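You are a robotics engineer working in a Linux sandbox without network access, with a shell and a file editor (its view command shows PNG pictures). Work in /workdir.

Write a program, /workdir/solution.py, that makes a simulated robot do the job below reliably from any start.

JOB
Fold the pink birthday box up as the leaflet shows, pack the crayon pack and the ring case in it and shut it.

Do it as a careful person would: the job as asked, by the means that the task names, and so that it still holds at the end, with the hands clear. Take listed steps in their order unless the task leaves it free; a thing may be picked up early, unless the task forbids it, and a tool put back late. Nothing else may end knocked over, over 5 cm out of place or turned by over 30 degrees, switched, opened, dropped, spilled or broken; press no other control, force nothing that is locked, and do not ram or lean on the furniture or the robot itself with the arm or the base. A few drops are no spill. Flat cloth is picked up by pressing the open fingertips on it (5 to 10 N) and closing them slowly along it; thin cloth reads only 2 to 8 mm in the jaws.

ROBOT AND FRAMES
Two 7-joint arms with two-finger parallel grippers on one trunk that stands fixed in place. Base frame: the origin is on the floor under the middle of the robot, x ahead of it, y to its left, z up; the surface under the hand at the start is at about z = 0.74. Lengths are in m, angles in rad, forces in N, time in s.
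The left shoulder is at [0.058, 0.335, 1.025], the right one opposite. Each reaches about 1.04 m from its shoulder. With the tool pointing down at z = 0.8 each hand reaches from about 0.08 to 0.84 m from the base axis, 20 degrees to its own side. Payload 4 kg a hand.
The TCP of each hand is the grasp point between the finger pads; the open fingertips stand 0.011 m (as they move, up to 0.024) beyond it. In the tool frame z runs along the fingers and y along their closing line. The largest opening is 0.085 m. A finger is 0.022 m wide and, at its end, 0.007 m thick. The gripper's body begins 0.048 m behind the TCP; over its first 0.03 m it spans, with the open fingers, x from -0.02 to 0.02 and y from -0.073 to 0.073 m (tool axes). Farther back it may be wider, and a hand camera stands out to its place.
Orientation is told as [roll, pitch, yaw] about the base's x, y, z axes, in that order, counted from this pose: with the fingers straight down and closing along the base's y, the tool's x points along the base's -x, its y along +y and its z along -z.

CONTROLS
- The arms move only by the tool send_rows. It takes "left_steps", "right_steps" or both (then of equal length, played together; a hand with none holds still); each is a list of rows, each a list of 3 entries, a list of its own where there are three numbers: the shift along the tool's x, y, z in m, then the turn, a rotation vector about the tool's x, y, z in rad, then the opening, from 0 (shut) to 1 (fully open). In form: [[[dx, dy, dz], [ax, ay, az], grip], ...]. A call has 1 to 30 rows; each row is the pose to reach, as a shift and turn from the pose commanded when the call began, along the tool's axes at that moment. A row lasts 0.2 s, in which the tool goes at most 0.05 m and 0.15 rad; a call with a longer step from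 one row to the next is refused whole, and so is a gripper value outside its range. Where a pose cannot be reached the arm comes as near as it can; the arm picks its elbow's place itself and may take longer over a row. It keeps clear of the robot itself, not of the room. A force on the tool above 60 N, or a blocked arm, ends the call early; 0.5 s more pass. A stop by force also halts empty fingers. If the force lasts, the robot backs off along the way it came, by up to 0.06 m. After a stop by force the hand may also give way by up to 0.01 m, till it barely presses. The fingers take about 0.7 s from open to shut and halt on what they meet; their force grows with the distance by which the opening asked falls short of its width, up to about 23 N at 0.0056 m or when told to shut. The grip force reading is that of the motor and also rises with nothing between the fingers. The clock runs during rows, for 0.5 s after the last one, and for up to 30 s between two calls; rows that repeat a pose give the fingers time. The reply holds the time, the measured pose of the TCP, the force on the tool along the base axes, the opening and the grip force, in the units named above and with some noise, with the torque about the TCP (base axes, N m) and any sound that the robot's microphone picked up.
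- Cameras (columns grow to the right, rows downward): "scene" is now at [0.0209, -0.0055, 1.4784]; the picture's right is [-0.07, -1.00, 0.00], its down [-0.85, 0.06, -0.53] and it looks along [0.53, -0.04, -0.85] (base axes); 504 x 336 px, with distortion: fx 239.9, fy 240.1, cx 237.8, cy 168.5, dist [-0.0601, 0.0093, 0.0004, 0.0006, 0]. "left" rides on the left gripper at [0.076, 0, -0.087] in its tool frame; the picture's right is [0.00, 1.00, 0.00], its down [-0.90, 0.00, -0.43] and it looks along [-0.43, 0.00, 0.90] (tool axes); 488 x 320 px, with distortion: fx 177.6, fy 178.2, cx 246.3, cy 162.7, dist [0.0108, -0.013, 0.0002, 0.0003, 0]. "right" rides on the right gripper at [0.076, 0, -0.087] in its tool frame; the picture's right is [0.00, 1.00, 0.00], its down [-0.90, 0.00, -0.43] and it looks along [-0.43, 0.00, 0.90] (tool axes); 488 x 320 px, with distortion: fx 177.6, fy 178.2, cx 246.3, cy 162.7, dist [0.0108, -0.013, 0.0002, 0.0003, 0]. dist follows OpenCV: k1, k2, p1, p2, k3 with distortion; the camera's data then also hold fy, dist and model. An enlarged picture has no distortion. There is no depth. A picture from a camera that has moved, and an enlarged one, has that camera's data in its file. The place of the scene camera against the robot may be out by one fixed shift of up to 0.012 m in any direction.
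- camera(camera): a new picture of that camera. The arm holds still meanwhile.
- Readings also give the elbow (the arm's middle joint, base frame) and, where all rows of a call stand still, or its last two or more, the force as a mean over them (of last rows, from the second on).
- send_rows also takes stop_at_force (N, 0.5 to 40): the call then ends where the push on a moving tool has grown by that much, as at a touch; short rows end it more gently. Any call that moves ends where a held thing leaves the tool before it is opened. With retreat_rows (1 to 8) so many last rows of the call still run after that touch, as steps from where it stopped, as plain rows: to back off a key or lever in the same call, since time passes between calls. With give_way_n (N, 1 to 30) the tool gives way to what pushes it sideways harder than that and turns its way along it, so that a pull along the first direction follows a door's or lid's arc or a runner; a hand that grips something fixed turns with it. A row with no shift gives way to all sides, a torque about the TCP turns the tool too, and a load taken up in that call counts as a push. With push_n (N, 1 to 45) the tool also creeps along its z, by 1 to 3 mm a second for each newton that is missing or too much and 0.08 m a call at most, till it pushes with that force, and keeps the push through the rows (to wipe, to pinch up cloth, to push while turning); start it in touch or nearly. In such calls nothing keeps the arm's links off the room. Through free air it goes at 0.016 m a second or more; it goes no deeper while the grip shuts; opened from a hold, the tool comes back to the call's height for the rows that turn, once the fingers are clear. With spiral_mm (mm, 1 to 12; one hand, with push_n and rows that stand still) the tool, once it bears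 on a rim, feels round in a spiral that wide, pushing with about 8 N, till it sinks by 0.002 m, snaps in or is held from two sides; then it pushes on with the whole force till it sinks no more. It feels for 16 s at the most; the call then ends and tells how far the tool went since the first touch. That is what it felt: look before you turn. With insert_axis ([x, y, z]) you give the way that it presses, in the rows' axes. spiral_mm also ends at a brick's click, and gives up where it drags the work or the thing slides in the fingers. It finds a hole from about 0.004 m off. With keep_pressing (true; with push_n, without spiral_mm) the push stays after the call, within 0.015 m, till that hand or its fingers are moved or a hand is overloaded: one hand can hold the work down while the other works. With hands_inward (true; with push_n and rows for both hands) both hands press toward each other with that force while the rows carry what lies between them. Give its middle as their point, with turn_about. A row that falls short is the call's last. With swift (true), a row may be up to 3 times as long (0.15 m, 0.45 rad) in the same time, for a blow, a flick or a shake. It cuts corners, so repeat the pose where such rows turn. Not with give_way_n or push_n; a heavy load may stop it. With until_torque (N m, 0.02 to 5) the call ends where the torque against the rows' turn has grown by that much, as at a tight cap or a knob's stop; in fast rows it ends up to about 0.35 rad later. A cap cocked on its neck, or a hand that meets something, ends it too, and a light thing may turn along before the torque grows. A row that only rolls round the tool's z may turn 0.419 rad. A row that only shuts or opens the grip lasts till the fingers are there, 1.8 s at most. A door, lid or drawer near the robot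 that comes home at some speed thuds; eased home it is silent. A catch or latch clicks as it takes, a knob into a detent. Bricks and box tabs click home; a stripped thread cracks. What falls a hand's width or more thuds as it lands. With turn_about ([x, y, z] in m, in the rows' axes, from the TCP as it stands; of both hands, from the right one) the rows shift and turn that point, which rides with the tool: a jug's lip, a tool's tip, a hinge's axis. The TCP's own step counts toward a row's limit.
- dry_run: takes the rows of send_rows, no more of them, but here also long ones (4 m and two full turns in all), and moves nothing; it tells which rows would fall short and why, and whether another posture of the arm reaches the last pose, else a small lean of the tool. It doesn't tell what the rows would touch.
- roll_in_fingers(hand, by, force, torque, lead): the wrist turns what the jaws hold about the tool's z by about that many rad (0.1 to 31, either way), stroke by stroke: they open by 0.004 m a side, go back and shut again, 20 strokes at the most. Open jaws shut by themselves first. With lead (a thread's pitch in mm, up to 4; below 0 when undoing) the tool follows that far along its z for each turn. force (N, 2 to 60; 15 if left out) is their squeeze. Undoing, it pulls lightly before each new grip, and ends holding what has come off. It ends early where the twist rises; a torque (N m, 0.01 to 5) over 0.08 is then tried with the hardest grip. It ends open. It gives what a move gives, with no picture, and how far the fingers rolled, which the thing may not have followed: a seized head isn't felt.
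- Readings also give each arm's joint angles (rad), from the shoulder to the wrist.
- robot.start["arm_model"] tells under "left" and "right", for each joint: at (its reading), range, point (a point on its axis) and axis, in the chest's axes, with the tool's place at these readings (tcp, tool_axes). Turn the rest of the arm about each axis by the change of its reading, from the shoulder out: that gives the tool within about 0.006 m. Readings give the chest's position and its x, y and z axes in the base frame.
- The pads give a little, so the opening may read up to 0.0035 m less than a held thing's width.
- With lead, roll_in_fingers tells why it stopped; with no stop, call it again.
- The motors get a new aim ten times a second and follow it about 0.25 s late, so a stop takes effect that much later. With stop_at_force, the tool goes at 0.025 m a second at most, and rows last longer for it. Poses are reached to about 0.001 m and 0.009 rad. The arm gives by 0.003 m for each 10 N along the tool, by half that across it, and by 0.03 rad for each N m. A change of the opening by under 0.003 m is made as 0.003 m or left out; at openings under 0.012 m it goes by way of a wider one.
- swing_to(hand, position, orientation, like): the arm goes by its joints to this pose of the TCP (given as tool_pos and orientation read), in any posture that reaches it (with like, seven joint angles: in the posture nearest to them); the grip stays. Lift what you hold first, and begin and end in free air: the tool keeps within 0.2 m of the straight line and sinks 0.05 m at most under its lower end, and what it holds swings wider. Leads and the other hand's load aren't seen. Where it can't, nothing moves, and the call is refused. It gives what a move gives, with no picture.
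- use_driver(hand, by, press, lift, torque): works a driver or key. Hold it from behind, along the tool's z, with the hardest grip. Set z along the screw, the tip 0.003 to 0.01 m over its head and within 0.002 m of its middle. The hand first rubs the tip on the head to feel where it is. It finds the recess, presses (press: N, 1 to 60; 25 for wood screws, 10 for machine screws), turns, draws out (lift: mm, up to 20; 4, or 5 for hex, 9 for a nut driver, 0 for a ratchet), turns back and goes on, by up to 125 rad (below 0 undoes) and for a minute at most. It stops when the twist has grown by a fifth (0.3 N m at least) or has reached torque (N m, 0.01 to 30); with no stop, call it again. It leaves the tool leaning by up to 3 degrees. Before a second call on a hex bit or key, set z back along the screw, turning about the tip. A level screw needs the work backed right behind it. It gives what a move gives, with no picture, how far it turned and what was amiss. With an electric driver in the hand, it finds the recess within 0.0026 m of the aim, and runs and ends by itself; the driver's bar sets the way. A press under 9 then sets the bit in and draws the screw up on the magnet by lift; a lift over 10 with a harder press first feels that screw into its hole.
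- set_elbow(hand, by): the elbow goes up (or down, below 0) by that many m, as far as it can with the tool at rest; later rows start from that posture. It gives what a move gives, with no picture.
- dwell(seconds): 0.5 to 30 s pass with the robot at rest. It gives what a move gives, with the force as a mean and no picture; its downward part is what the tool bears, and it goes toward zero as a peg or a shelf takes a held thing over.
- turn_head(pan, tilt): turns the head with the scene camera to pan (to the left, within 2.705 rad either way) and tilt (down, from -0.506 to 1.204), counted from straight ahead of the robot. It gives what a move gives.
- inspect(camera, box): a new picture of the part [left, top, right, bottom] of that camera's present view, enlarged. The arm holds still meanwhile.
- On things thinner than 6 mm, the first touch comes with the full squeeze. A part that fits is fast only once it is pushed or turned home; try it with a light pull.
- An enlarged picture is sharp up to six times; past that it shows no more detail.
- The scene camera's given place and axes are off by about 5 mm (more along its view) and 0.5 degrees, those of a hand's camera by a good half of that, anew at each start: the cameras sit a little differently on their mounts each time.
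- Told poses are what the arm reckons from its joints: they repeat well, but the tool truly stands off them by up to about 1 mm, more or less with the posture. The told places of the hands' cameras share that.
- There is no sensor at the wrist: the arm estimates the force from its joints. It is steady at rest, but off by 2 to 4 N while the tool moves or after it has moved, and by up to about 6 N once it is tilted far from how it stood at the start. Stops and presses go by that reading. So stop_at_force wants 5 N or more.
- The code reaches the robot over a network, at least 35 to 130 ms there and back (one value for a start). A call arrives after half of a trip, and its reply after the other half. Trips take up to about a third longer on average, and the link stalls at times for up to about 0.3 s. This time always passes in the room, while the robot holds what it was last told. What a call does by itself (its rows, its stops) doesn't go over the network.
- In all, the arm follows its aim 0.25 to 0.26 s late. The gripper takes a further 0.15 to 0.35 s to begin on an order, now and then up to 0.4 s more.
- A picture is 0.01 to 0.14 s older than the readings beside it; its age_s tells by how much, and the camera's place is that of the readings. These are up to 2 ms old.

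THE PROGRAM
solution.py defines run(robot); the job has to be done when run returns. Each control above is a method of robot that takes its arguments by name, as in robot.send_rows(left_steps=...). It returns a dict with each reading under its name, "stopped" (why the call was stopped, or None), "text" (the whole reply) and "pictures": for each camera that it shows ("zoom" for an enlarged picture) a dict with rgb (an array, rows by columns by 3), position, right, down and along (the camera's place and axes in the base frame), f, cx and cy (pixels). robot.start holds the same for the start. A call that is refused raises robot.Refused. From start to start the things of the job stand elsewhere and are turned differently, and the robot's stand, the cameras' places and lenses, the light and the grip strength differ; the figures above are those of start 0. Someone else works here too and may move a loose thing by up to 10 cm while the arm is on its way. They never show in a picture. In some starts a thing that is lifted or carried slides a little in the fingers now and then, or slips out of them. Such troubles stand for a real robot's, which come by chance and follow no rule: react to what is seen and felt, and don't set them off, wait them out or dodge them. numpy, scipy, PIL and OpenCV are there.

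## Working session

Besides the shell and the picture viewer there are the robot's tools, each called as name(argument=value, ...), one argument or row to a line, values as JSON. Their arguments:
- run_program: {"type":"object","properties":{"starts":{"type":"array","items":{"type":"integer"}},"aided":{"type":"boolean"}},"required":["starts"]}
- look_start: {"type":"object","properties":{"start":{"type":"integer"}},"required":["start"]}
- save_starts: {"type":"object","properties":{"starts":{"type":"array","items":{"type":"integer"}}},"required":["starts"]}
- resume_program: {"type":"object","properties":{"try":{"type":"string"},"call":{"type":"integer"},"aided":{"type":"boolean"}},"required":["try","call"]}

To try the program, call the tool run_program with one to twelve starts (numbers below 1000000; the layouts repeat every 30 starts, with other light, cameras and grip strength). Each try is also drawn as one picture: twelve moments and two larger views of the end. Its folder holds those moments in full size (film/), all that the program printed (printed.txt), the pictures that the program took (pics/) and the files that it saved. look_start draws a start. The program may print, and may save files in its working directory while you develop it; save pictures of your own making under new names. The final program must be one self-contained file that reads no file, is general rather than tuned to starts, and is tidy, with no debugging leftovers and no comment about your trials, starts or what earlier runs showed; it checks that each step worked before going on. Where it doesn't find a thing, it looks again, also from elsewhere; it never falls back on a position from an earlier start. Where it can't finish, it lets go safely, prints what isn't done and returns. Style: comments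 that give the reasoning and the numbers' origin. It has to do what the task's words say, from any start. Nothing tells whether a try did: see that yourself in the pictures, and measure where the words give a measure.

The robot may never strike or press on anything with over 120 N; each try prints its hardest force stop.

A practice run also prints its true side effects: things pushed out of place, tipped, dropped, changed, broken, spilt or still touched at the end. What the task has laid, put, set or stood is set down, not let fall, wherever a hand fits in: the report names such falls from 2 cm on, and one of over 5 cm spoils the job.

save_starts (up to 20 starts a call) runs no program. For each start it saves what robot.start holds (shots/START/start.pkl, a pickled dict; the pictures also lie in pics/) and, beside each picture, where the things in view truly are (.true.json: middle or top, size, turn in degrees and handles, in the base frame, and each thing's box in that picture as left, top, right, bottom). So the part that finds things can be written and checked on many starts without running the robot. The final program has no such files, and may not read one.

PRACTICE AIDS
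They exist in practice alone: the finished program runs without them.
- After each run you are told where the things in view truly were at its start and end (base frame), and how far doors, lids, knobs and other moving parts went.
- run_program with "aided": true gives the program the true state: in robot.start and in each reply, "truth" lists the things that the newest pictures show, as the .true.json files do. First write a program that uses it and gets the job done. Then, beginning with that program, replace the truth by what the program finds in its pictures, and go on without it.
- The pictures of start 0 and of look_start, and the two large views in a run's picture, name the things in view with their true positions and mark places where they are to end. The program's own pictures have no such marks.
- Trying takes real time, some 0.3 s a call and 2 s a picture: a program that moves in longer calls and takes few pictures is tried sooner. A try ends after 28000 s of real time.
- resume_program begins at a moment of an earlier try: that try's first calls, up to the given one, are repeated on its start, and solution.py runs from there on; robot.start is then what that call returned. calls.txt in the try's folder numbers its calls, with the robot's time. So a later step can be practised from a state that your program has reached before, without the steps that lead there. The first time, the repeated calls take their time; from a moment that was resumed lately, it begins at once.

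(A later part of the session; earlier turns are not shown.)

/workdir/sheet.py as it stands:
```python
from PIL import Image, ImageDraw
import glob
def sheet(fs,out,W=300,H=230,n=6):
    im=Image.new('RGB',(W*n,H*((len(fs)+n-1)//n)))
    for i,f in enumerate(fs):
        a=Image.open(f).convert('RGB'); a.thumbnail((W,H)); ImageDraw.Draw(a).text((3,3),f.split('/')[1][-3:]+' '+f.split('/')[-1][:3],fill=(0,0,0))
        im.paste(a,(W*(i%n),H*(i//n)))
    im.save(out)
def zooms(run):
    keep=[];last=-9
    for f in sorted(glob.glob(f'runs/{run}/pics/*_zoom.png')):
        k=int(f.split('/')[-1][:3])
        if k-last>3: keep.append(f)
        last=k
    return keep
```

View /workdir/v/s227.png

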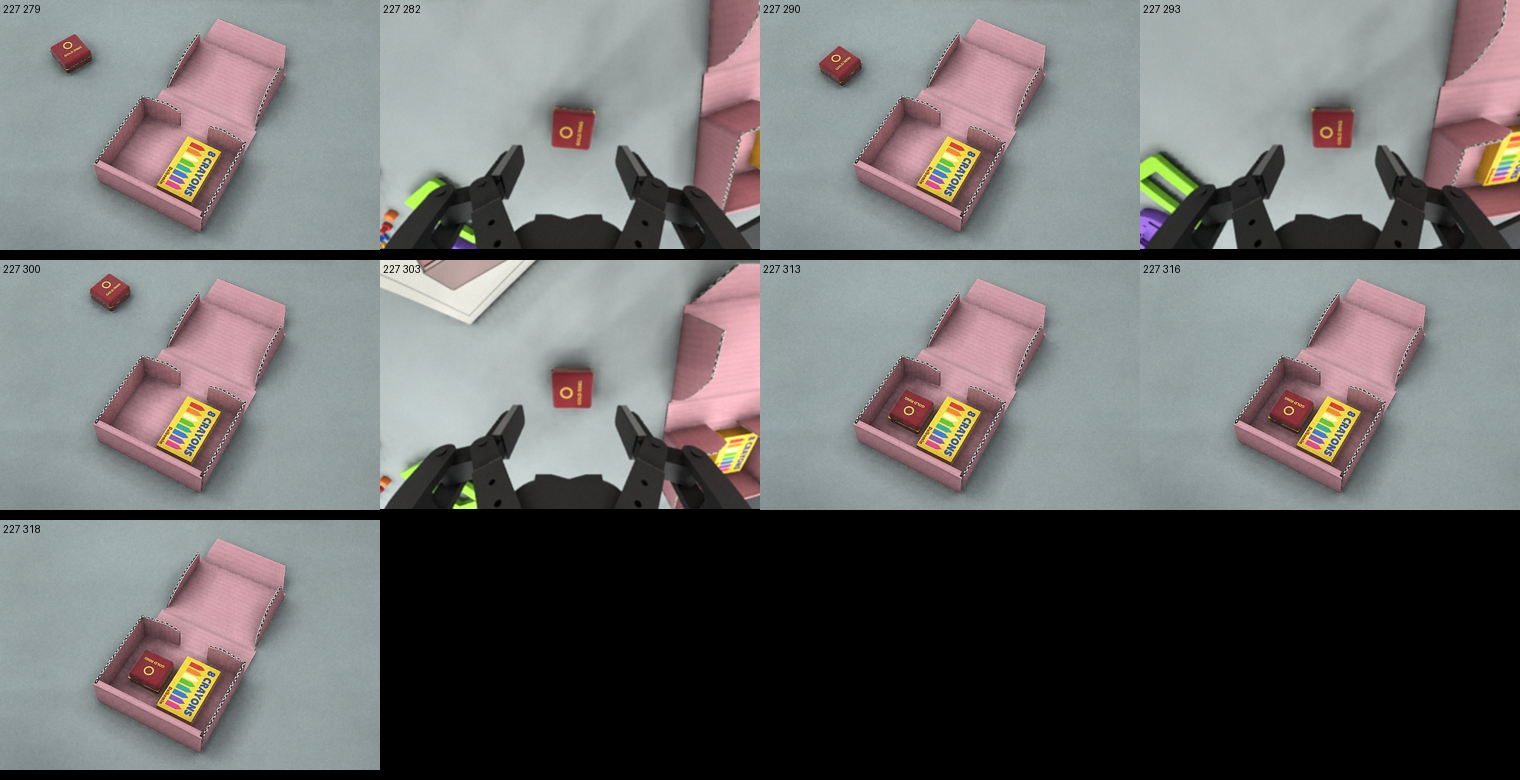

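View /workdir/v/s226.png

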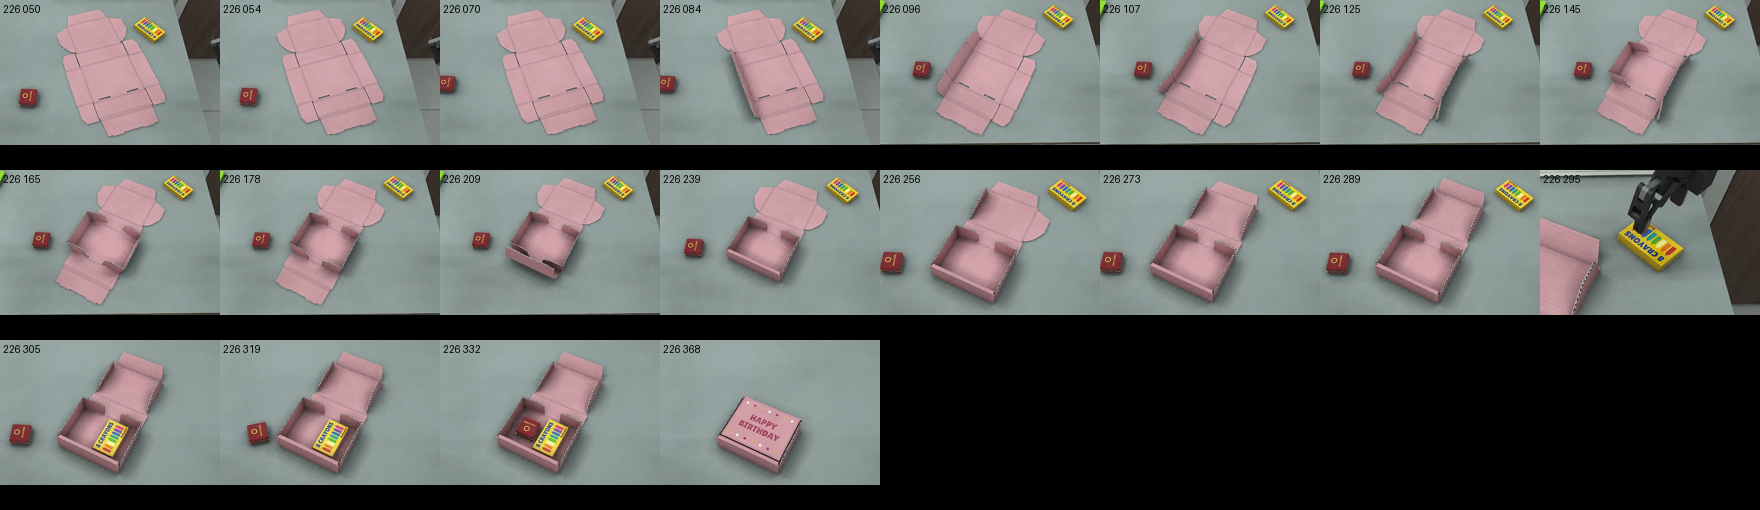

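View /workdir/v/s228.png

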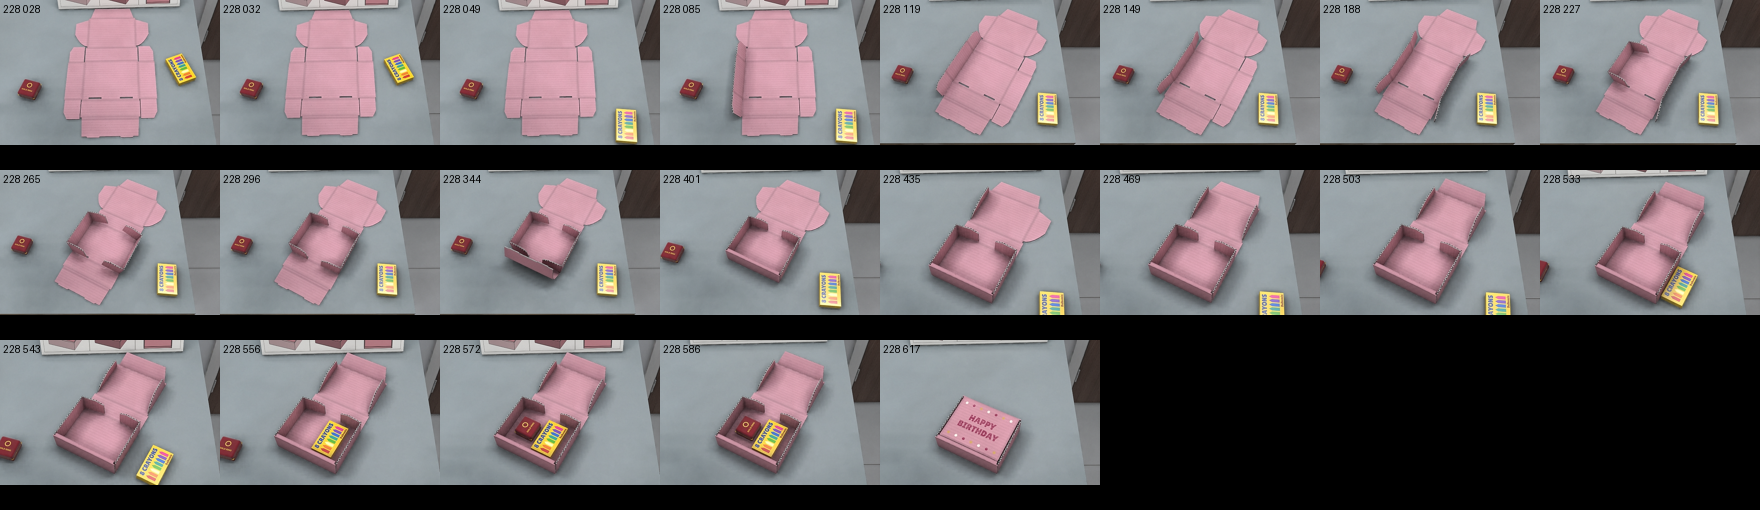

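View /workdir/v/s273.png

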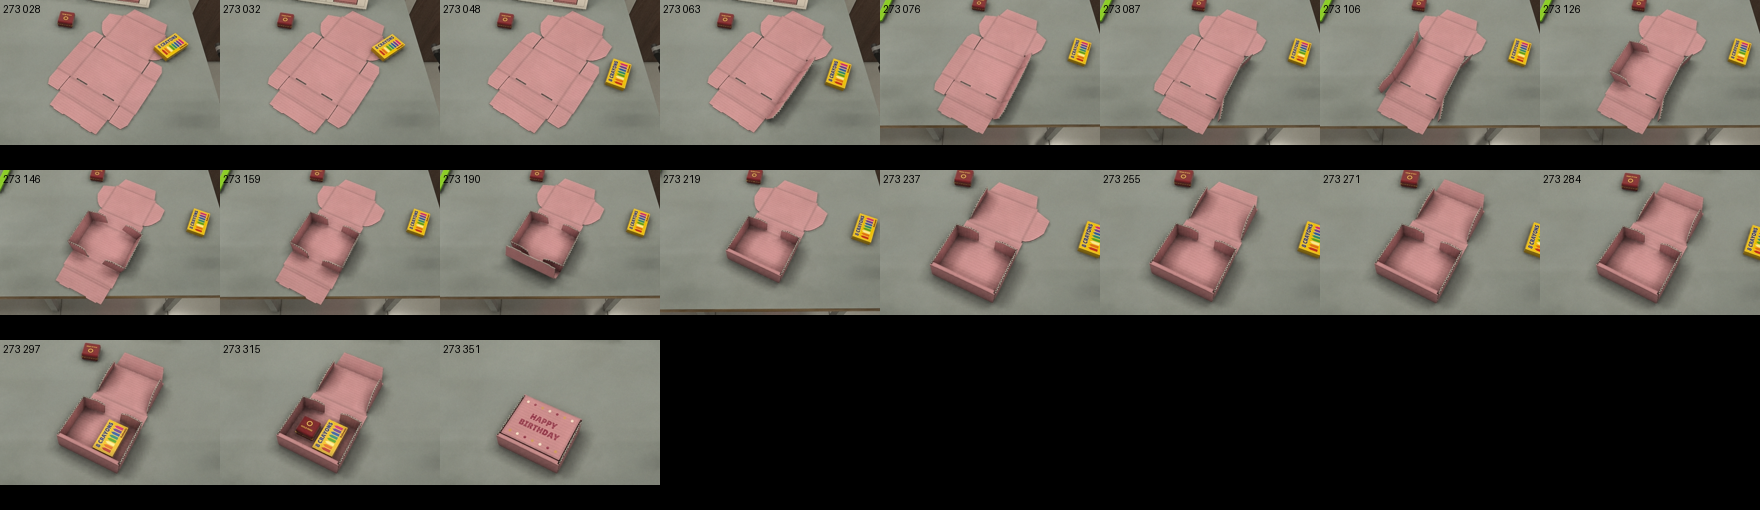

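run_program(
  starts=[230,231,232,233,234,235],
)

```text
start 230: the program ran to its end; ended at 649 s after 320 calls; force stops 0; side effects: none; picture: runs/093_start230/film.png
truly, at the start (base frame, m): pink birthday box middle [0.481, -0.069, 0.741], turned -87.0 degrees; crayon pack middle [0.581, -0.248, 0.748], turned 147.0 degrees; pink birthday box inside top [0.483, -0.069, 0.743], turned -87.0 degrees; ring case middle [0.584, 0.18, 0.753], turned -15.0 degrees; pink birthday box left back ear middle [0.566, 0.043, 0.741], turned to 0.0 degrees (shut 90.0, open 0.0); pink birthday box right side middle [0.487, -0.176, 0.741], turned to -0.0 degrees (shut 90.0, open 0.0); pink birthday box left side middle [0.475, 0.037, 0.741], turned to -0.0 degrees (shut 90.0, open 0.0); pink birthday box right front ear middle [0.395, -0.182, 0.741], turned to -0.0 degrees (shut 90.0, open 0.0); pink birthday box right back ear middle [0.579, -0.171, 0.741], turned to 0.0 degrees (shut 90.0, open 0.0); pink birthday box left lid wing middle [0.657, 0.037, 0.741], turned to 0.0 degrees (shut 90.0, open 0.0); pink birthday box left front ear middle [0.383, 0.032, 0.741], turned to -0.0 degrees (shut 90.0, open 0.0); pink birthday box back wall middle [0.573, -0.064, 0.741], turned to -0.0 degrees (shut 90.0, open 0.0); pink birthday box front wall middle [0.389, -0.075, 0.741], turned to -0.0 degrees (shut 90.0, open 0.0); pink birthday box right lid wing middle [0.669, -0.155, 0.741], turned to 0.0 degrees (shut 90.0, open 0.0); pink birthday box lid middle [0.66, -0.059, 0.741], turned to -0.0 degrees (shut 90.0, open 0.0); pink birthday box wall top middle [0.36, -0.077, 0.741], turned to -0.0 degrees (shut 90.0, open 0.0)
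truly, at the end (base frame, m): pink birthday box middle [0.409, 0.009, 0.741], turned -118.0 degrees; crayon pack middle [0.401, -0.016, 0.751], turned 152.0 degrees; pink birthday box inside top [0.411, 0.009, 0.743], turned -118.0 degrees; ring case middle [0.43, 0.039, 0.756], turned 62.0 degrees; pink birthday box left side middle [0.448, 0.082, 0.767], turned to 89.3 degrees (shut 90.0, open 0.0); pink birthday box left lid wing middle [0.447, 0.074, 0.773], turned to 97.8 degrees (shut 90.0, open 0.0); pink birthday box right back ear middle [0.44, -0.067, 0.767], turned to 89.6 degrees (shut 90.0, open 0.0); pink birthday box right side middle [0.371, -0.063, 0.767], turned to 89.3 degrees (shut 90.0, open 0.0); pink birthday box right lid wing middle [0.375, -0.06, 0.773], turned to 90.5 degrees (shut 90.0, open 0.0); pink birthday box wall top middle [0.353, 0.039, 0.793], turned to 78.0 degrees (shut 90.0, open 0.0); screen frame middle [0.7, 0.495, 0.748], turned -10.0 degrees; pink birthday box front wall middle [0.35, 0.041, 0.767], turned to 89.6 degrees (shut 90.0, open 0.0); pink birthday box inner wall middle [0.357, 0.038, 0.769], turned to 101.0 degrees (shut 90.0, open 0.0); pink birthday box lid flap middle [0.36, 0.036, 0.77], turned to 89.0 degrees (shut 90.0, open 0.0); pink birthday box back wall middle [0.468, -0.022, 0.767], turned to 89.5 degrees (shut 90.0, open 0.0); pink birthday box lid middle [0.414, 0.007, 0.792], turned to 91.2 degrees (shut 90.0, open 0.0)
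truly, parts that move: pink birthday box left back ear turns from 90 (shut) to 0 (open) degrees: 0 at the start, -32.8 to 146.1 on the way, 89.6 at the end; pink birthday box right side turns from 90 (shut) to 0 (open) degrees: -0 at the start, -0 to 150.2 on the way, 89.3 at the end; pink birthday box left side turns from 90 (shut) to 0 (open) degrees: -0 at the start, -0 to 148.2 on the way, 89.3 at the end; pink birthday box right front ear turns from 90 (shut) to 0 (open) degrees: -0 at the start, -41.4 to 147.2 on the way, 89.6 at the end; pink birthday box right back ear turns from 90 (shut) to 0 (open) degrees: 0 at the start, -41.3 to 147.2 on the way, 89.6 at the end; pink birthday box left lid wing turns from 90 (shut) to 0 (open) degrees: 0 at the start, 0 to 170.2 on the way, 97.8 at the end; pink birthday box left front ear turns from 90 (shut) to 0 (open) degrees: -0 at the start, -32.9 to 145.7 on the way, 89.6 at the end; pink birthday box back wall turns from 90 (shut) to 0 (open) degrees: -0 at the start, -0.1 to 90.5 on the way, 89.5 at the end
The box is folded, packed and shut.

start 231: the program ran to its end; ended at 672 s after 328 calls; force stops 0; side effects: none; picture: runs/093_start231/film.png
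truly, at the start (base frame, m): pink birthday box middle [0.436, 0.011, 0.741], turned -81.0 degrees; crayon pack middle [0.588, -0.187, 0.748], turned 174.0 degrees; pink birthday box inside top [0.438, 0.012, 0.743], turned -81.0 degrees; ring case middle [0.516, 0.233, 0.753], turned -3.0 degrees; pink birthday box right side middle [0.453, -0.094, 0.741], turned to -0.0 degrees (shut 90.0, open 0.0); pink birthday box right back ear middle [0.544, -0.08, 0.741], turned to 0.0 degrees (shut 90.0, open 0.0); pink birthday box right front ear middle [0.362, -0.109, 0.741], turned to -0.0 degrees (shut 90.0, open 0.0); pink birthday box left back ear middle [0.51, 0.132, 0.741], turned to 0.0 degrees (shut 90.0, open 0.0); pink birthday box left side middle [0.42, 0.117, 0.741], turned to -0.0 degrees (shut 90.0, open 0.0); pink birthday box right lid wing middle [0.632, -0.055, 0.741], turned to 0.0 degrees (shut 90.0, open 0.0); pink birthday box left lid wing middle [0.601, 0.135, 0.741], turned to 0.0 degrees (shut 90.0, open 0.0); pink birthday box back wall middle [0.528, 0.026, 0.741], turned to -0.0 degrees (shut 90.0, open 0.0); pink birthday box left front ear middle [0.328, 0.103, 0.741], turned to -0.0 degrees (shut 90.0, open 0.0); pink birthday box front wall middle [0.345, -0.003, 0.741], turned to -0.0 degrees (shut 90.0, open 0.0); pink birthday box wall top middle [0.317, -0.008, 0.741], turned to -0.0 degrees (shut 90.0, open 0.0); pink birthday box lid middle [0.614, 0.04, 0.741], turned to -0.0 degrees (shut 90.0, open 0.0)
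truly, at the end (base frame, m): pink birthday box middle [0.411, 0.009, 0.741], turned -118.0 degrees; crayon pack middle [0.403, -0.016, 0.751], turned 153.0 degrees; ring case middle [0.431, 0.039, 0.756], turned 64.0 degrees; pink birthday box left side middle [0.449, 0.082, 0.767], turned to 89.3 degrees (shut 90.0, open 0.0); pink birthday box left lid wing middle [0.448, 0.074, 0.773], turned to 98.2 degrees (shut 90.0, open 0.0); pink birthday box right back ear middle [0.442, -0.067, 0.767], turned to 89.6 degrees (shut 90.0, open 0.0); pink birthday box right side middle [0.373, -0.063, 0.767], turned to 89.3 degrees (shut 90.0, open 0.0); pink birthday box right lid wing middle [0.377, -0.06, 0.772], turned to 90.3 degrees (shut 90.0, open 0.0); pink birthday box wall top middle [0.355, 0.039, 0.793], turned to 79.7 degrees (shut 90.0, open 0.0); pink birthday box front wall middle [0.352, 0.04, 0.767], turned to 89.5 degrees (shut 90.0, open 0.0); pink birthday box inner wall middle [0.358, 0.037, 0.769], turned to 99.4 degrees (shut 90.0, open 0.0); pink birthday box lid flap middle [0.361, 0.035, 0.769], turned to 88.9 degrees (shut 90.0, open 0.0); pink birthday box lid middle [0.415, 0.007, 0.791], turned to 91.3 degrees (shut 90.0, open 0.0); pink birthday box left back ear middle [0.492, 0.027, 0.767], turned to 89.6 degrees (shut 90.0, open 0.0); screen frame middle [0.7, 0.545, 0.748], turned -10.0 degrees; pink birthday box back wall middle [0.47, -0.022, 0.767], turned to 89.8 degrees (shut 90.0, open 0.0)
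truly, parts that move: pink birthday box right side turns from 90 (shut) to 0 (open) degrees: -0 at the start, -0 to 151.1 on the way, 89.3 at the end; pink birthday box right back ear turns from 90 (shut) to 0 (open) degrees: 0 at the start, -44.9 to 147 on the way, 89.6 at the end; pink birthday box right front ear turns from 90 (shut) to 0 (open) degrees: -0 at the start, -45 to 147.9 on the way, 89.6 at the end; pink birthday box left back ear turns from 90 (shut) to 0 (open) degrees: 0 at the start, -29.9 to 146 on the way, 89.6 at the end; pink birthday box left side turns from 90 (shut) to 0 (open) degrees: -0 at the start, -0 to 147.5 on the way, 89.3 at the end; pink birthday box right lid wing turns from 90 (shut) to 0 (open) degrees: 0 at the start, 0 to 170.6 on the way, 90.3 at the end; pink birthday box left lid wing turns from 90 (shut) to 0 (open) degrees: 0 at the start, 0 to 171.5 on the way, 98.2 at the end; pink birthday box back wall turns from 90 (shut) to 0 (open) degrees: -0 at the start, -0.7 to 90.5 on the way, 89.8 at the end
The box is folded, packed and shut.

start 232: the program ran to its end; ended at 604 s after 312 calls; force stops 0; side effects: none; picture: runs/093_start232/film.png
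truly, at the start (base frame, m): pink birthday box middle [0.427, 0.066, 0.742], turned -84.0 degrees; crayon pack middle [0.51, -0.206, 0.748], turned 135.0 degrees; pink birthday box inside top [0.429, 0.066, 0.743], turned -84.0 degrees; ring case middle [0.462, 0.304, 0.753], turned -22.0 degrees; pink birthday box left back ear middle [0.507, 0.182, 0.742], turned to -0.0 degrees (shut 90.0, open 0.0); pink birthday box left side middle [0.416, 0.173, 0.742], turned to -0.0 degrees (shut 90.0, open 0.0); pink birthday box right side middle [0.438, -0.041, 0.742], turned to -0.0 degrees (shut 90.0, open 0.0); pink birthday box left lid wing middle [0.598, 0.181, 0.742], turned to -0.0 degrees (shut 90.0, open 0.0); pink birthday box right front ear middle [0.346, -0.05, 0.742], turned to -0.0 degrees (shut 90.0, open 0.0); pink birthday box right back ear middle [0.529, -0.031, 0.742], turned to -0.0 degrees (shut 90.0, open 0.0); pink birthday box left front ear middle [0.324, 0.163, 0.742], turned to -0.0 degrees (shut 90.0, open 0.0); pink birthday box back wall middle [0.519, 0.076, 0.742], turned to -0.0 degrees (shut 90.0, open 0.0); pink birthday box lid middle [0.605, 0.085, 0.742], turned to 0.1 degrees (shut 90.0, open 0.0); pink birthday box front wall middle [0.335, 0.056, 0.742], turned to -0.1 degrees (shut 90.0, open 0.0); pink birthday box right lid wing middle [0.618, -0.01, 0.742], turned to -0.0 degrees (shut 90.0, open 0.0); pink birthday box wall top middle [0.306, 0.053, 0.742], turned to -0.0 degrees (shut 90.0, open 0.0)
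truly, at the end (base frame, m): pink birthday box middle [0.407, 0.009, 0.741], turned -118.0 degrees; ring case middle [0.429, 0.041, 0.756], turned 62.0 degrees; pink birthday box left side middle [0.446, 0.081, 0.767], turned to 89.4 degrees (shut 90.0, open 0.0); pink birthday box left lid wing middle [0.446, 0.073, 0.773], turned to 97.4 degrees (shut 90.0, open 0.0); pink birthday box right back ear middle [0.438, -0.068, 0.767], turned to 89.7 degrees (shut 90.0, open 0.0); pink birthday box right lid wing middle [0.375, -0.061, 0.773], turned to 90.1 degrees (shut 90.0, open 0.0); pink birthday box right side middle [0.368, -0.063, 0.767], turned to 89.4 degrees (shut 90.0, open 0.0); pink birthday box wall top middle [0.351, 0.039, 0.793], turned to 78.7 degrees (shut 90.0, open 0.0); pink birthday box front wall middle [0.348, 0.041, 0.767], turned to 89.6 degrees (shut 90.0, open 0.0); pink birthday box inner wall middle [0.355, 0.037, 0.769], turned to 100.4 degrees (shut 90.0, open 0.0); pink birthday box lid flap middle [0.359, 0.035, 0.77], turned to 86.5 degrees (shut 90.0, open 0.0); pink birthday box back wall middle [0.467, -0.023, 0.767], turned to 87.6 degrees (shut 90.0, open 0.0); screen frame middle [0.7, 0.545, 0.748], turned -10.0 degrees; pink birthday box lid middle [0.413, 0.006, 0.792], turned to 93.2 degrees (shut 90.0, open 0.0)
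truly, parts that move: pink birthday box left back ear turns from 90 (shut) to 0 (open) degrees: -0 at the start, -29.2 to 146.4 on the way, 89.7 at the end; pink birthday box left side turns from 90 (shut) to 0 (open) degrees: -0 at the start, -0 to 147.3 on the way, 89.4 at the end; pink birthday box right side turns from 90 (shut) to 0 (open) degrees: -0 at the start, -0 to 150 on the way, 89.4 at the end; pink birthday box left lid wing turns from 90 (shut) to 0 (open) degrees: -0 at the start, -0 to 171.4 on the way, 97.4 at the end; pink birthday box right front ear turns from 90 (shut) to 0 (open) degrees: -0 at the start, -40.8 to 145.5 on the way, 89.6 at the end; pink birthday box right back ear turns from 90 (shut) to 0 (open) degrees: -0 at the start, -40.7 to 148.5 on the way, 89.7 at the end; pink birthday box left front ear turns from 90 (shut) to 0 (open) degrees: -0 at the start, -29.3 to 145.7 on the way, 89.6 at the end; pink birthday box back wall turns from 90 (shut) to 0 (open) degrees: -0 at the start, -0.7 to 90.5 on the way, 87.6 at the end
The box is folded, packed and shut.

start 233: the program ran to its end; ended at 607 s after 313 calls; force stops 0; side effects: none; picture: runs/093_start233/film.png
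truly, at the start (base frame, m): pink birthday box middle [0.415, 0.043, 0.741], turned -113.0 degrees; crayon pack middle [0.493, -0.211, 0.748], turned 160.0 degrees; pink birthday box inside top [0.417, 0.042, 0.743], turned -113.0 degrees; ring case middle [0.462, 0.237, 0.753], turned 96.0 degrees; pink birthday box right back ear middle [0.458, -0.092, 0.741], turned to 0.0 degrees (shut 90.0, open 0.0); pink birthday box right side middle [0.373, -0.056, 0.741], turned to -0.0 degrees (shut 90.0, open 0.0); pink birthday box right lid wing middle [0.545, -0.117, 0.741], turned to 0.0 degrees (shut 90.0, open 0.0); pink birthday box left side middle [0.457, 0.141, 0.741], turned to -0.0 degrees (shut 90.0, open 0.0); pink birthday box left front ear middle [0.372, 0.177, 0.741], turned to -0.0 degrees (shut 90.0, open 0.0); pink birthday box back wall middle [0.5, 0.007, 0.741], turned to -0.0 degrees (shut 90.0, open 0.0); pink birthday box lid middle [0.58, -0.027, 0.741], turned to -0.0 degrees (shut 90.0, open 0.0); pink birthday box front wall middle [0.33, 0.079, 0.741], turned to -0.0 degrees (shut 90.0, open 0.0); pink birthday box left back ear middle [0.541, 0.106, 0.741], turned to 0.0 degrees (shut 90.0, open 0.0); pink birthday box right front ear middle [0.288, -0.02, 0.741], turned to -0.0 degrees (shut 90.0, open 0.0); pink birthday box wall top middle [0.304, 0.09, 0.741], turned to -0.0 degrees (shut 90.0, open 0.0); pink birthday box inner wall middle [0.277, 0.101, 0.741], turned to -0.0 degrees (shut 90.0, open 0.0)
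truly, at the end (base frame, m): pink birthday box middle [0.412, 0.013, 0.741], turned -117.0 degrees; crayon pack middle [0.406, -0.013, 0.751], turned 153.0 degrees; pink birthday box inside top [0.413, 0.012, 0.743], turned -117.0 degrees; ring case middle [0.433, 0.042, 0.756], turned 154.0 degrees; pink birthday box left side middle [0.449, 0.086, 0.767], turned to 89.4 degrees (shut 90.0, open 0.0); pink birthday box left lid wing middle [0.448, 0.078, 0.772], turned to 98.5 degrees (shut 90.0, open 0.0); pink birthday box right back ear middle [0.443, -0.063, 0.767], turned to 89.6 degrees (shut 90.0, open 0.0); pink birthday box right side middle [0.374, -0.059, 0.767], turned to 89.4 degrees (shut 90.0, open 0.0); pink birthday box right lid wing middle [0.378, -0.056, 0.772], turned to 90.2 degrees (shut 90.0, open 0.0); pink birthday box wall top middle [0.355, 0.042, 0.793], turned to 78.9 degrees (shut 90.0, open 0.0); pink birthday box front wall middle [0.352, 0.044, 0.767], turned to 89.6 degrees (shut 90.0, open 0.0); pink birthday box inner wall middle [0.359, 0.041, 0.769], turned to 100.1 degrees (shut 90.0, open 0.0); pink birthday box lid flap middle [0.362, 0.039, 0.768], turned to 88.8 degrees (shut 90.0, open 0.0); pink birthday box lid middle [0.416, 0.011, 0.791], turned to 91.4 degrees (shut 90.0, open 0.0); pink birthday box left back ear middle [0.492, 0.031, 0.767], turned to 89.6 degrees (shut 90.0, open 0.0); screen frame middle [0.7, 0.545, 0.748], turned -10.0 degrees
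truly, parts that move: pink birthday box right back ear turns from 90 (shut) to 0 (open) degrees: 0 at the start, -41.9 to 145.6 on the way, 89.6 at the end; pink birthday box right side turns from 90 (shut) to 0 (open) degrees: -0 at the start, -0 to 150.3 on the way, 89.4 at the end; pink birthday box right lid wing turns from 90 (shut) to 0 (open) degrees: 0 at the start, 0 to 171.6 on the way, 90.2 at the end; pink birthday box left side turns from 90 (shut) to 0 (open) degrees: -0 at the start, -0 to 147.3 on the way, 89.4 at the end; pink birthday box left front ear turns from 90 (shut) to 0 (open) degrees: -0 at the start, -29.5 to 147.7 on the way, 89.6 at the end; pink birthday box back wall turns from 90 (shut) to 0 (open) degrees: -0 at the start, -0.7 to 90.5 on the way, 90 at the end; pink birthday box lid turns from 90 (shut) to 0 (open) degrees: -0 at the start, -0.2 to 91.4 on the way, 91.4 at the end; pink birthday box front wall turns from 90 (shut) to 0 (open) degrees: -0 at the start, -1.5 to 90.6 on the way, 89.6 at the end
The box is folded, packed and shut.

start 234: the program ran to its end; ended at 594 s after 297 calls; force stops 0; side effects: none; picture: runs/093_start234/film.png
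truly, at the start (base frame, m): pink birthday box middle [0.438, -0.043, 0.742], turned -86.0 degrees; crayon pack middle [0.552, -0.334, 0.748], turned -121.0 degrees; pink birthday box inside top [0.44, -0.043, 0.743], turned -86.0 degrees; ring case middle [0.631, 0.164, 0.753], turned 54.0 degrees; pink birthday box right side middle [0.445, -0.15, 0.742], turned to -0.0 degrees (shut 90.0, open 0.0); pink birthday box right back ear middle [0.537, -0.144, 0.742], turned to -0.0 degrees (shut 90.0, open 0.0); pink birthday box left back ear middle [0.522, 0.07, 0.742], turned to -0.0 degrees (shut 90.0, open 0.0); pink birthday box left side middle [0.431, 0.064, 0.742], turned to -0.0 degrees (shut 90.0, open 0.0); pink birthday box left lid wing middle [0.613, 0.065, 0.742], turned to -0.0 degrees (shut 90.0, open 0.0); pink birthday box right front ear middle [0.353, -0.156, 0.742], turned to -0.0 degrees (shut 90.0, open 0.0); pink birthday box right lid wing middle [0.626, -0.126, 0.742], turned to -0.0 degrees (shut 90.0, open 0.0); pink birthday box back wall middle [0.53, -0.037, 0.742], turned to -0.0 degrees (shut 90.0, open 0.0); pink birthday box left front ear middle [0.339, 0.058, 0.742], turned to -0.0 degrees (shut 90.0, open 0.0); pink birthday box lid middle [0.617, -0.031, 0.742], turned to 0.1 degrees (shut 90.0, open 0.0); pink birthday box front wall middle [0.346, -0.049, 0.742], turned to -0.1 degrees (shut 90.0, open 0.0); pink birthday box wall top middle [0.317, -0.051, 0.742], turned to -0.0 degrees (shut 90.0, open 0.0)
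truly, at the end (base frame, m): pink birthday box middle [0.412, 0.011, 0.741], turned -118.0 degrees; crayon pack middle [0.403, -0.014, 0.751], turned 151.0 degrees; pink birthday box inside top [0.413, 0.01, 0.743], turned -118.0 degrees; ring case middle [0.433, 0.039, 0.756], turned 150.0 degrees; pink birthday box left side middle [0.451, 0.083, 0.767], turned to 89.4 degrees (shut 90.0, open 0.0); pink birthday box left lid wing middle [0.451, 0.074, 0.773], turned to 98.3 degrees (shut 90.0, open 0.0); pink birthday box right back ear middle [0.442, -0.066, 0.767], turned to 89.7 degrees (shut 90.0, open 0.0); screen frame middle [0.7, 0.395, 0.748], turned -10.0 degrees; pink birthday box right lid wing middle [0.379, -0.059, 0.773], turned to 90.3 degrees (shut 90.0, open 0.0); pink birthday box right side middle [0.373, -0.061, 0.767], turned to 89.4 degrees (shut 90.0, open 0.0); pink birthday box wall top middle [0.356, 0.041, 0.793], turned to 79.6 degrees (shut 90.0, open 0.0); pink birthday box front wall middle [0.353, 0.043, 0.767], turned to 89.5 degrees (shut 90.0, open 0.0); pink birthday box inner wall middle [0.359, 0.04, 0.769], turned to 99.5 degrees (shut 90.0, open 0.0); pink birthday box lid flap middle [0.363, 0.037, 0.77], turned to 86.6 degrees (shut 90.0, open 0.0); pink birthday box lid middle [0.418, 0.008, 0.792], turned to 93.2 degrees (shut 90.0, open 0.0); pink birthday box left back ear middle [0.493, 0.028, 0.767], turned to 89.6 degrees (shut 90.0, open 0.0)
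truly, parts that move: pink birthday box right side turns from 90 (shut) to 0 (open) degrees: -0 at the start, -0 to 150.1 on the way, 89.4 at the end; pink birthday box right back ear turns from 90 (shut) to 0 (open) degrees: -0 at the start, -40.8 to 146.8 on the way, 89.7 at the end; pink birthday box left back ear turns from 90 (shut) to 0 (open) degrees: -0 at the start, -35.1 to 146 on the way, 89.6 at the end; pink birthday box left side turns from 90 (shut) to 0 (open) degrees: -0 at the start, -0 to 148.7 on the way, 89.4 at the end; pink birthday box left lid wing turns from 90 (shut) to 0 (open) degrees: -0 at the start, -0 to 172 on the way, 98.3 at the end; pink birthday box right front ear turns from 90 (shut) to 0 (open) degrees: -0 at the start, -40.9 to 147.3 on the way, 89.6 at the end; pink birthday box right lid wing turns from 90 (shut) to 0 (open) degrees: -0 at the start, -0 to 168 on the way, 90.3 at the end; pink birthday box back wall turns from 90 (shut) to 0 (open) degrees: -0 at the start, -0.2 to 90.5 on the way, 87.6 at the end
The box is folded, packed and shut.

start 235: the program ran to its end; ended at 620 s after 322 calls; force stops 0; side effects: none; picture: runs/093_start235/film.png
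truly, at the start (base frame, m): pink birthday box middle [0.483, -0.098, 0.742], turned -126.0 degrees; crayon pack middle [0.595, -0.268, 0.751], turned -40.0 degrees; pink birthday box inside top [0.484, -0.099, 0.743], turned -126.0 degrees; ring case middle [0.491, 0.154, 0.753], turned 38.0 degrees; pink birthday box left front ear middle [0.472, 0.043, 0.742], turned to -0.0 degrees (shut 90.0, open 0.0); pink birthday box left side middle [0.546, -0.011, 0.742], turned to -0.0 degrees (shut 90.0, open 0.0); pink birthday box right lid wing middle [0.572, -0.283, 0.741], turned to 0.0 degrees (shut 90.0, open 0.0); pink birthday box right back ear middle [0.493, -0.238, 0.742], turned to 0.0 degrees (shut 90.0, open 0.0); pink birthday box front wall middle [0.408, -0.043, 0.741], turned to -0.0 degrees (shut 90.0, open 0.0); pink birthday box left back ear middle [0.62, -0.066, 0.742], turned to 0.0 degrees (shut 90.0, open 0.0); pink birthday box wall top middle [0.385, -0.026, 0.741], turned to 0.0 degrees (shut 90.0, open 0.0); pink birthday box inner wall middle [0.362, -0.009, 0.741], turned to 0.0 degrees (shut 90.0, open 0.0); pink birthday box lid middle [0.627, -0.204, 0.741], turned to 0.0 degrees (shut 90.0, open 0.0); pink birthday box right side middle [0.419, -0.184, 0.741], turned to 0.0 degrees (shut 90.0, open 0.0); pink birthday box lid flap middle [0.693, -0.253, 0.741], turned to 0.0 degrees (shut 90.0, open 0.0); pink birthday box back wall middle [0.557, -0.152, 0.741], turned to -0.0 degrees (shut 90.0, open 0.0)
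truly, at the end (base frame, m): pink birthday box middle [0.409, 0.009, 0.741], turned -117.0 degrees; crayon pack middle [0.402, -0.019, 0.751], turned -26.0 degrees; pink birthday box inside top [0.41, 0.008, 0.743], turned -117.0 degrees; ring case middle [0.428, 0.035, 0.756], turned 151.0 degrees; pink birthday box left side middle [0.446, 0.082, 0.767], turned to 89.4 degrees (shut 90.0, open 0.0); pink birthday box left lid wing middle [0.445, 0.074, 0.772], turned to 98.8 degrees (shut 90.0, open 0.0); pink birthday box right back ear middle [0.441, -0.068, 0.767], turned to 89.6 degrees (shut 90.0, open 0.0); pink birthday box right side middle [0.372, -0.064, 0.767], turned to 89.4 degrees (shut 90.0, open 0.0); pink birthday box right lid wing middle [0.376, -0.061, 0.772], turned to 89.9 degrees (shut 90.0, open 0.0); screen frame middle [0.7, 0.445, 0.748], turned -10.0 degrees; pink birthday box wall top middle [0.352, 0.038, 0.793], turned to 80.5 degrees (shut 90.0, open 0.0); pink birthday box front wall middle [0.349, 0.039, 0.767], turned to 89.5 degrees (shut 90.0, open 0.0); pink birthday box inner wall middle [0.356, 0.036, 0.768], turned to 98.5 degrees (shut 90.0, open 0.0); pink birthday box lid flap middle [0.359, 0.034, 0.768], turned to 88.6 degrees (shut 90.0, open 0.0); pink birthday box left back ear middle [0.49, 0.027, 0.767], turned to 89.6 degrees (shut 90.0, open 0.0); pink birthday box lid middle [0.413, 0.006, 0.791], turned to 91.6 degrees (shut 90.0, open 0.0)
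truly, parts that move: pink birthday box left front ear turns from 90 (shut) to 0 (open) degrees: -0 at the start, -43.3 to 146.3 on the way, 89.6 at the end; pink birthday box left side turns from 90 (shut) to 0 (open) degrees: -0 at the start, -0 to 150.7 on the way, 89.4 at the end; pink birthday box right lid wing turns from 90 (shut) to 0 (open) degrees: 0 at the start, 0 to 172 on the way, 89.9 at the end; pink birthday box right back ear turns from 90 (shut) to 0 (open) degrees: 0 at the start, -30.2 to 148.1 on the way, 89.6 at the end; pink birthday box front wall turns from 90 (shut) to 0 (open) degrees: -0 at the start, -1.3 to 90.5 on the way, 89.5 at the end; pink birthday box left back ear turns from 90 (shut) to 0 (open) degrees: 0 at the start, -43.2 to 146.3 on the way, 89.6 at the end; pink birthday box wall top turns from 90 (shut) to 0 (open) degrees: 0 at the start, 0 to 81.8 on the way, 80.5 at the end; pink birthday box inner wall turns from 90 (shut) to 0 (open) degrees: 0 at the start, 0 to 127.2 on the way, 98.5 at the end
The box is folded, packed and shut.
```

```bash
cd /workdir && python - <<'EOF'
from sheet import *
import glob
fs=[]
for r in sorted(glob.glob('runs/09[23]_start*')):
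    z=zooms(r.split('/')[1]); fs+=z[-2:]
sheet(fs,'v/ends.png',W=300,H=205,n=6)
EOF
cmp solution.py /tmp/final_d.py && echo same
```

```text
same
```

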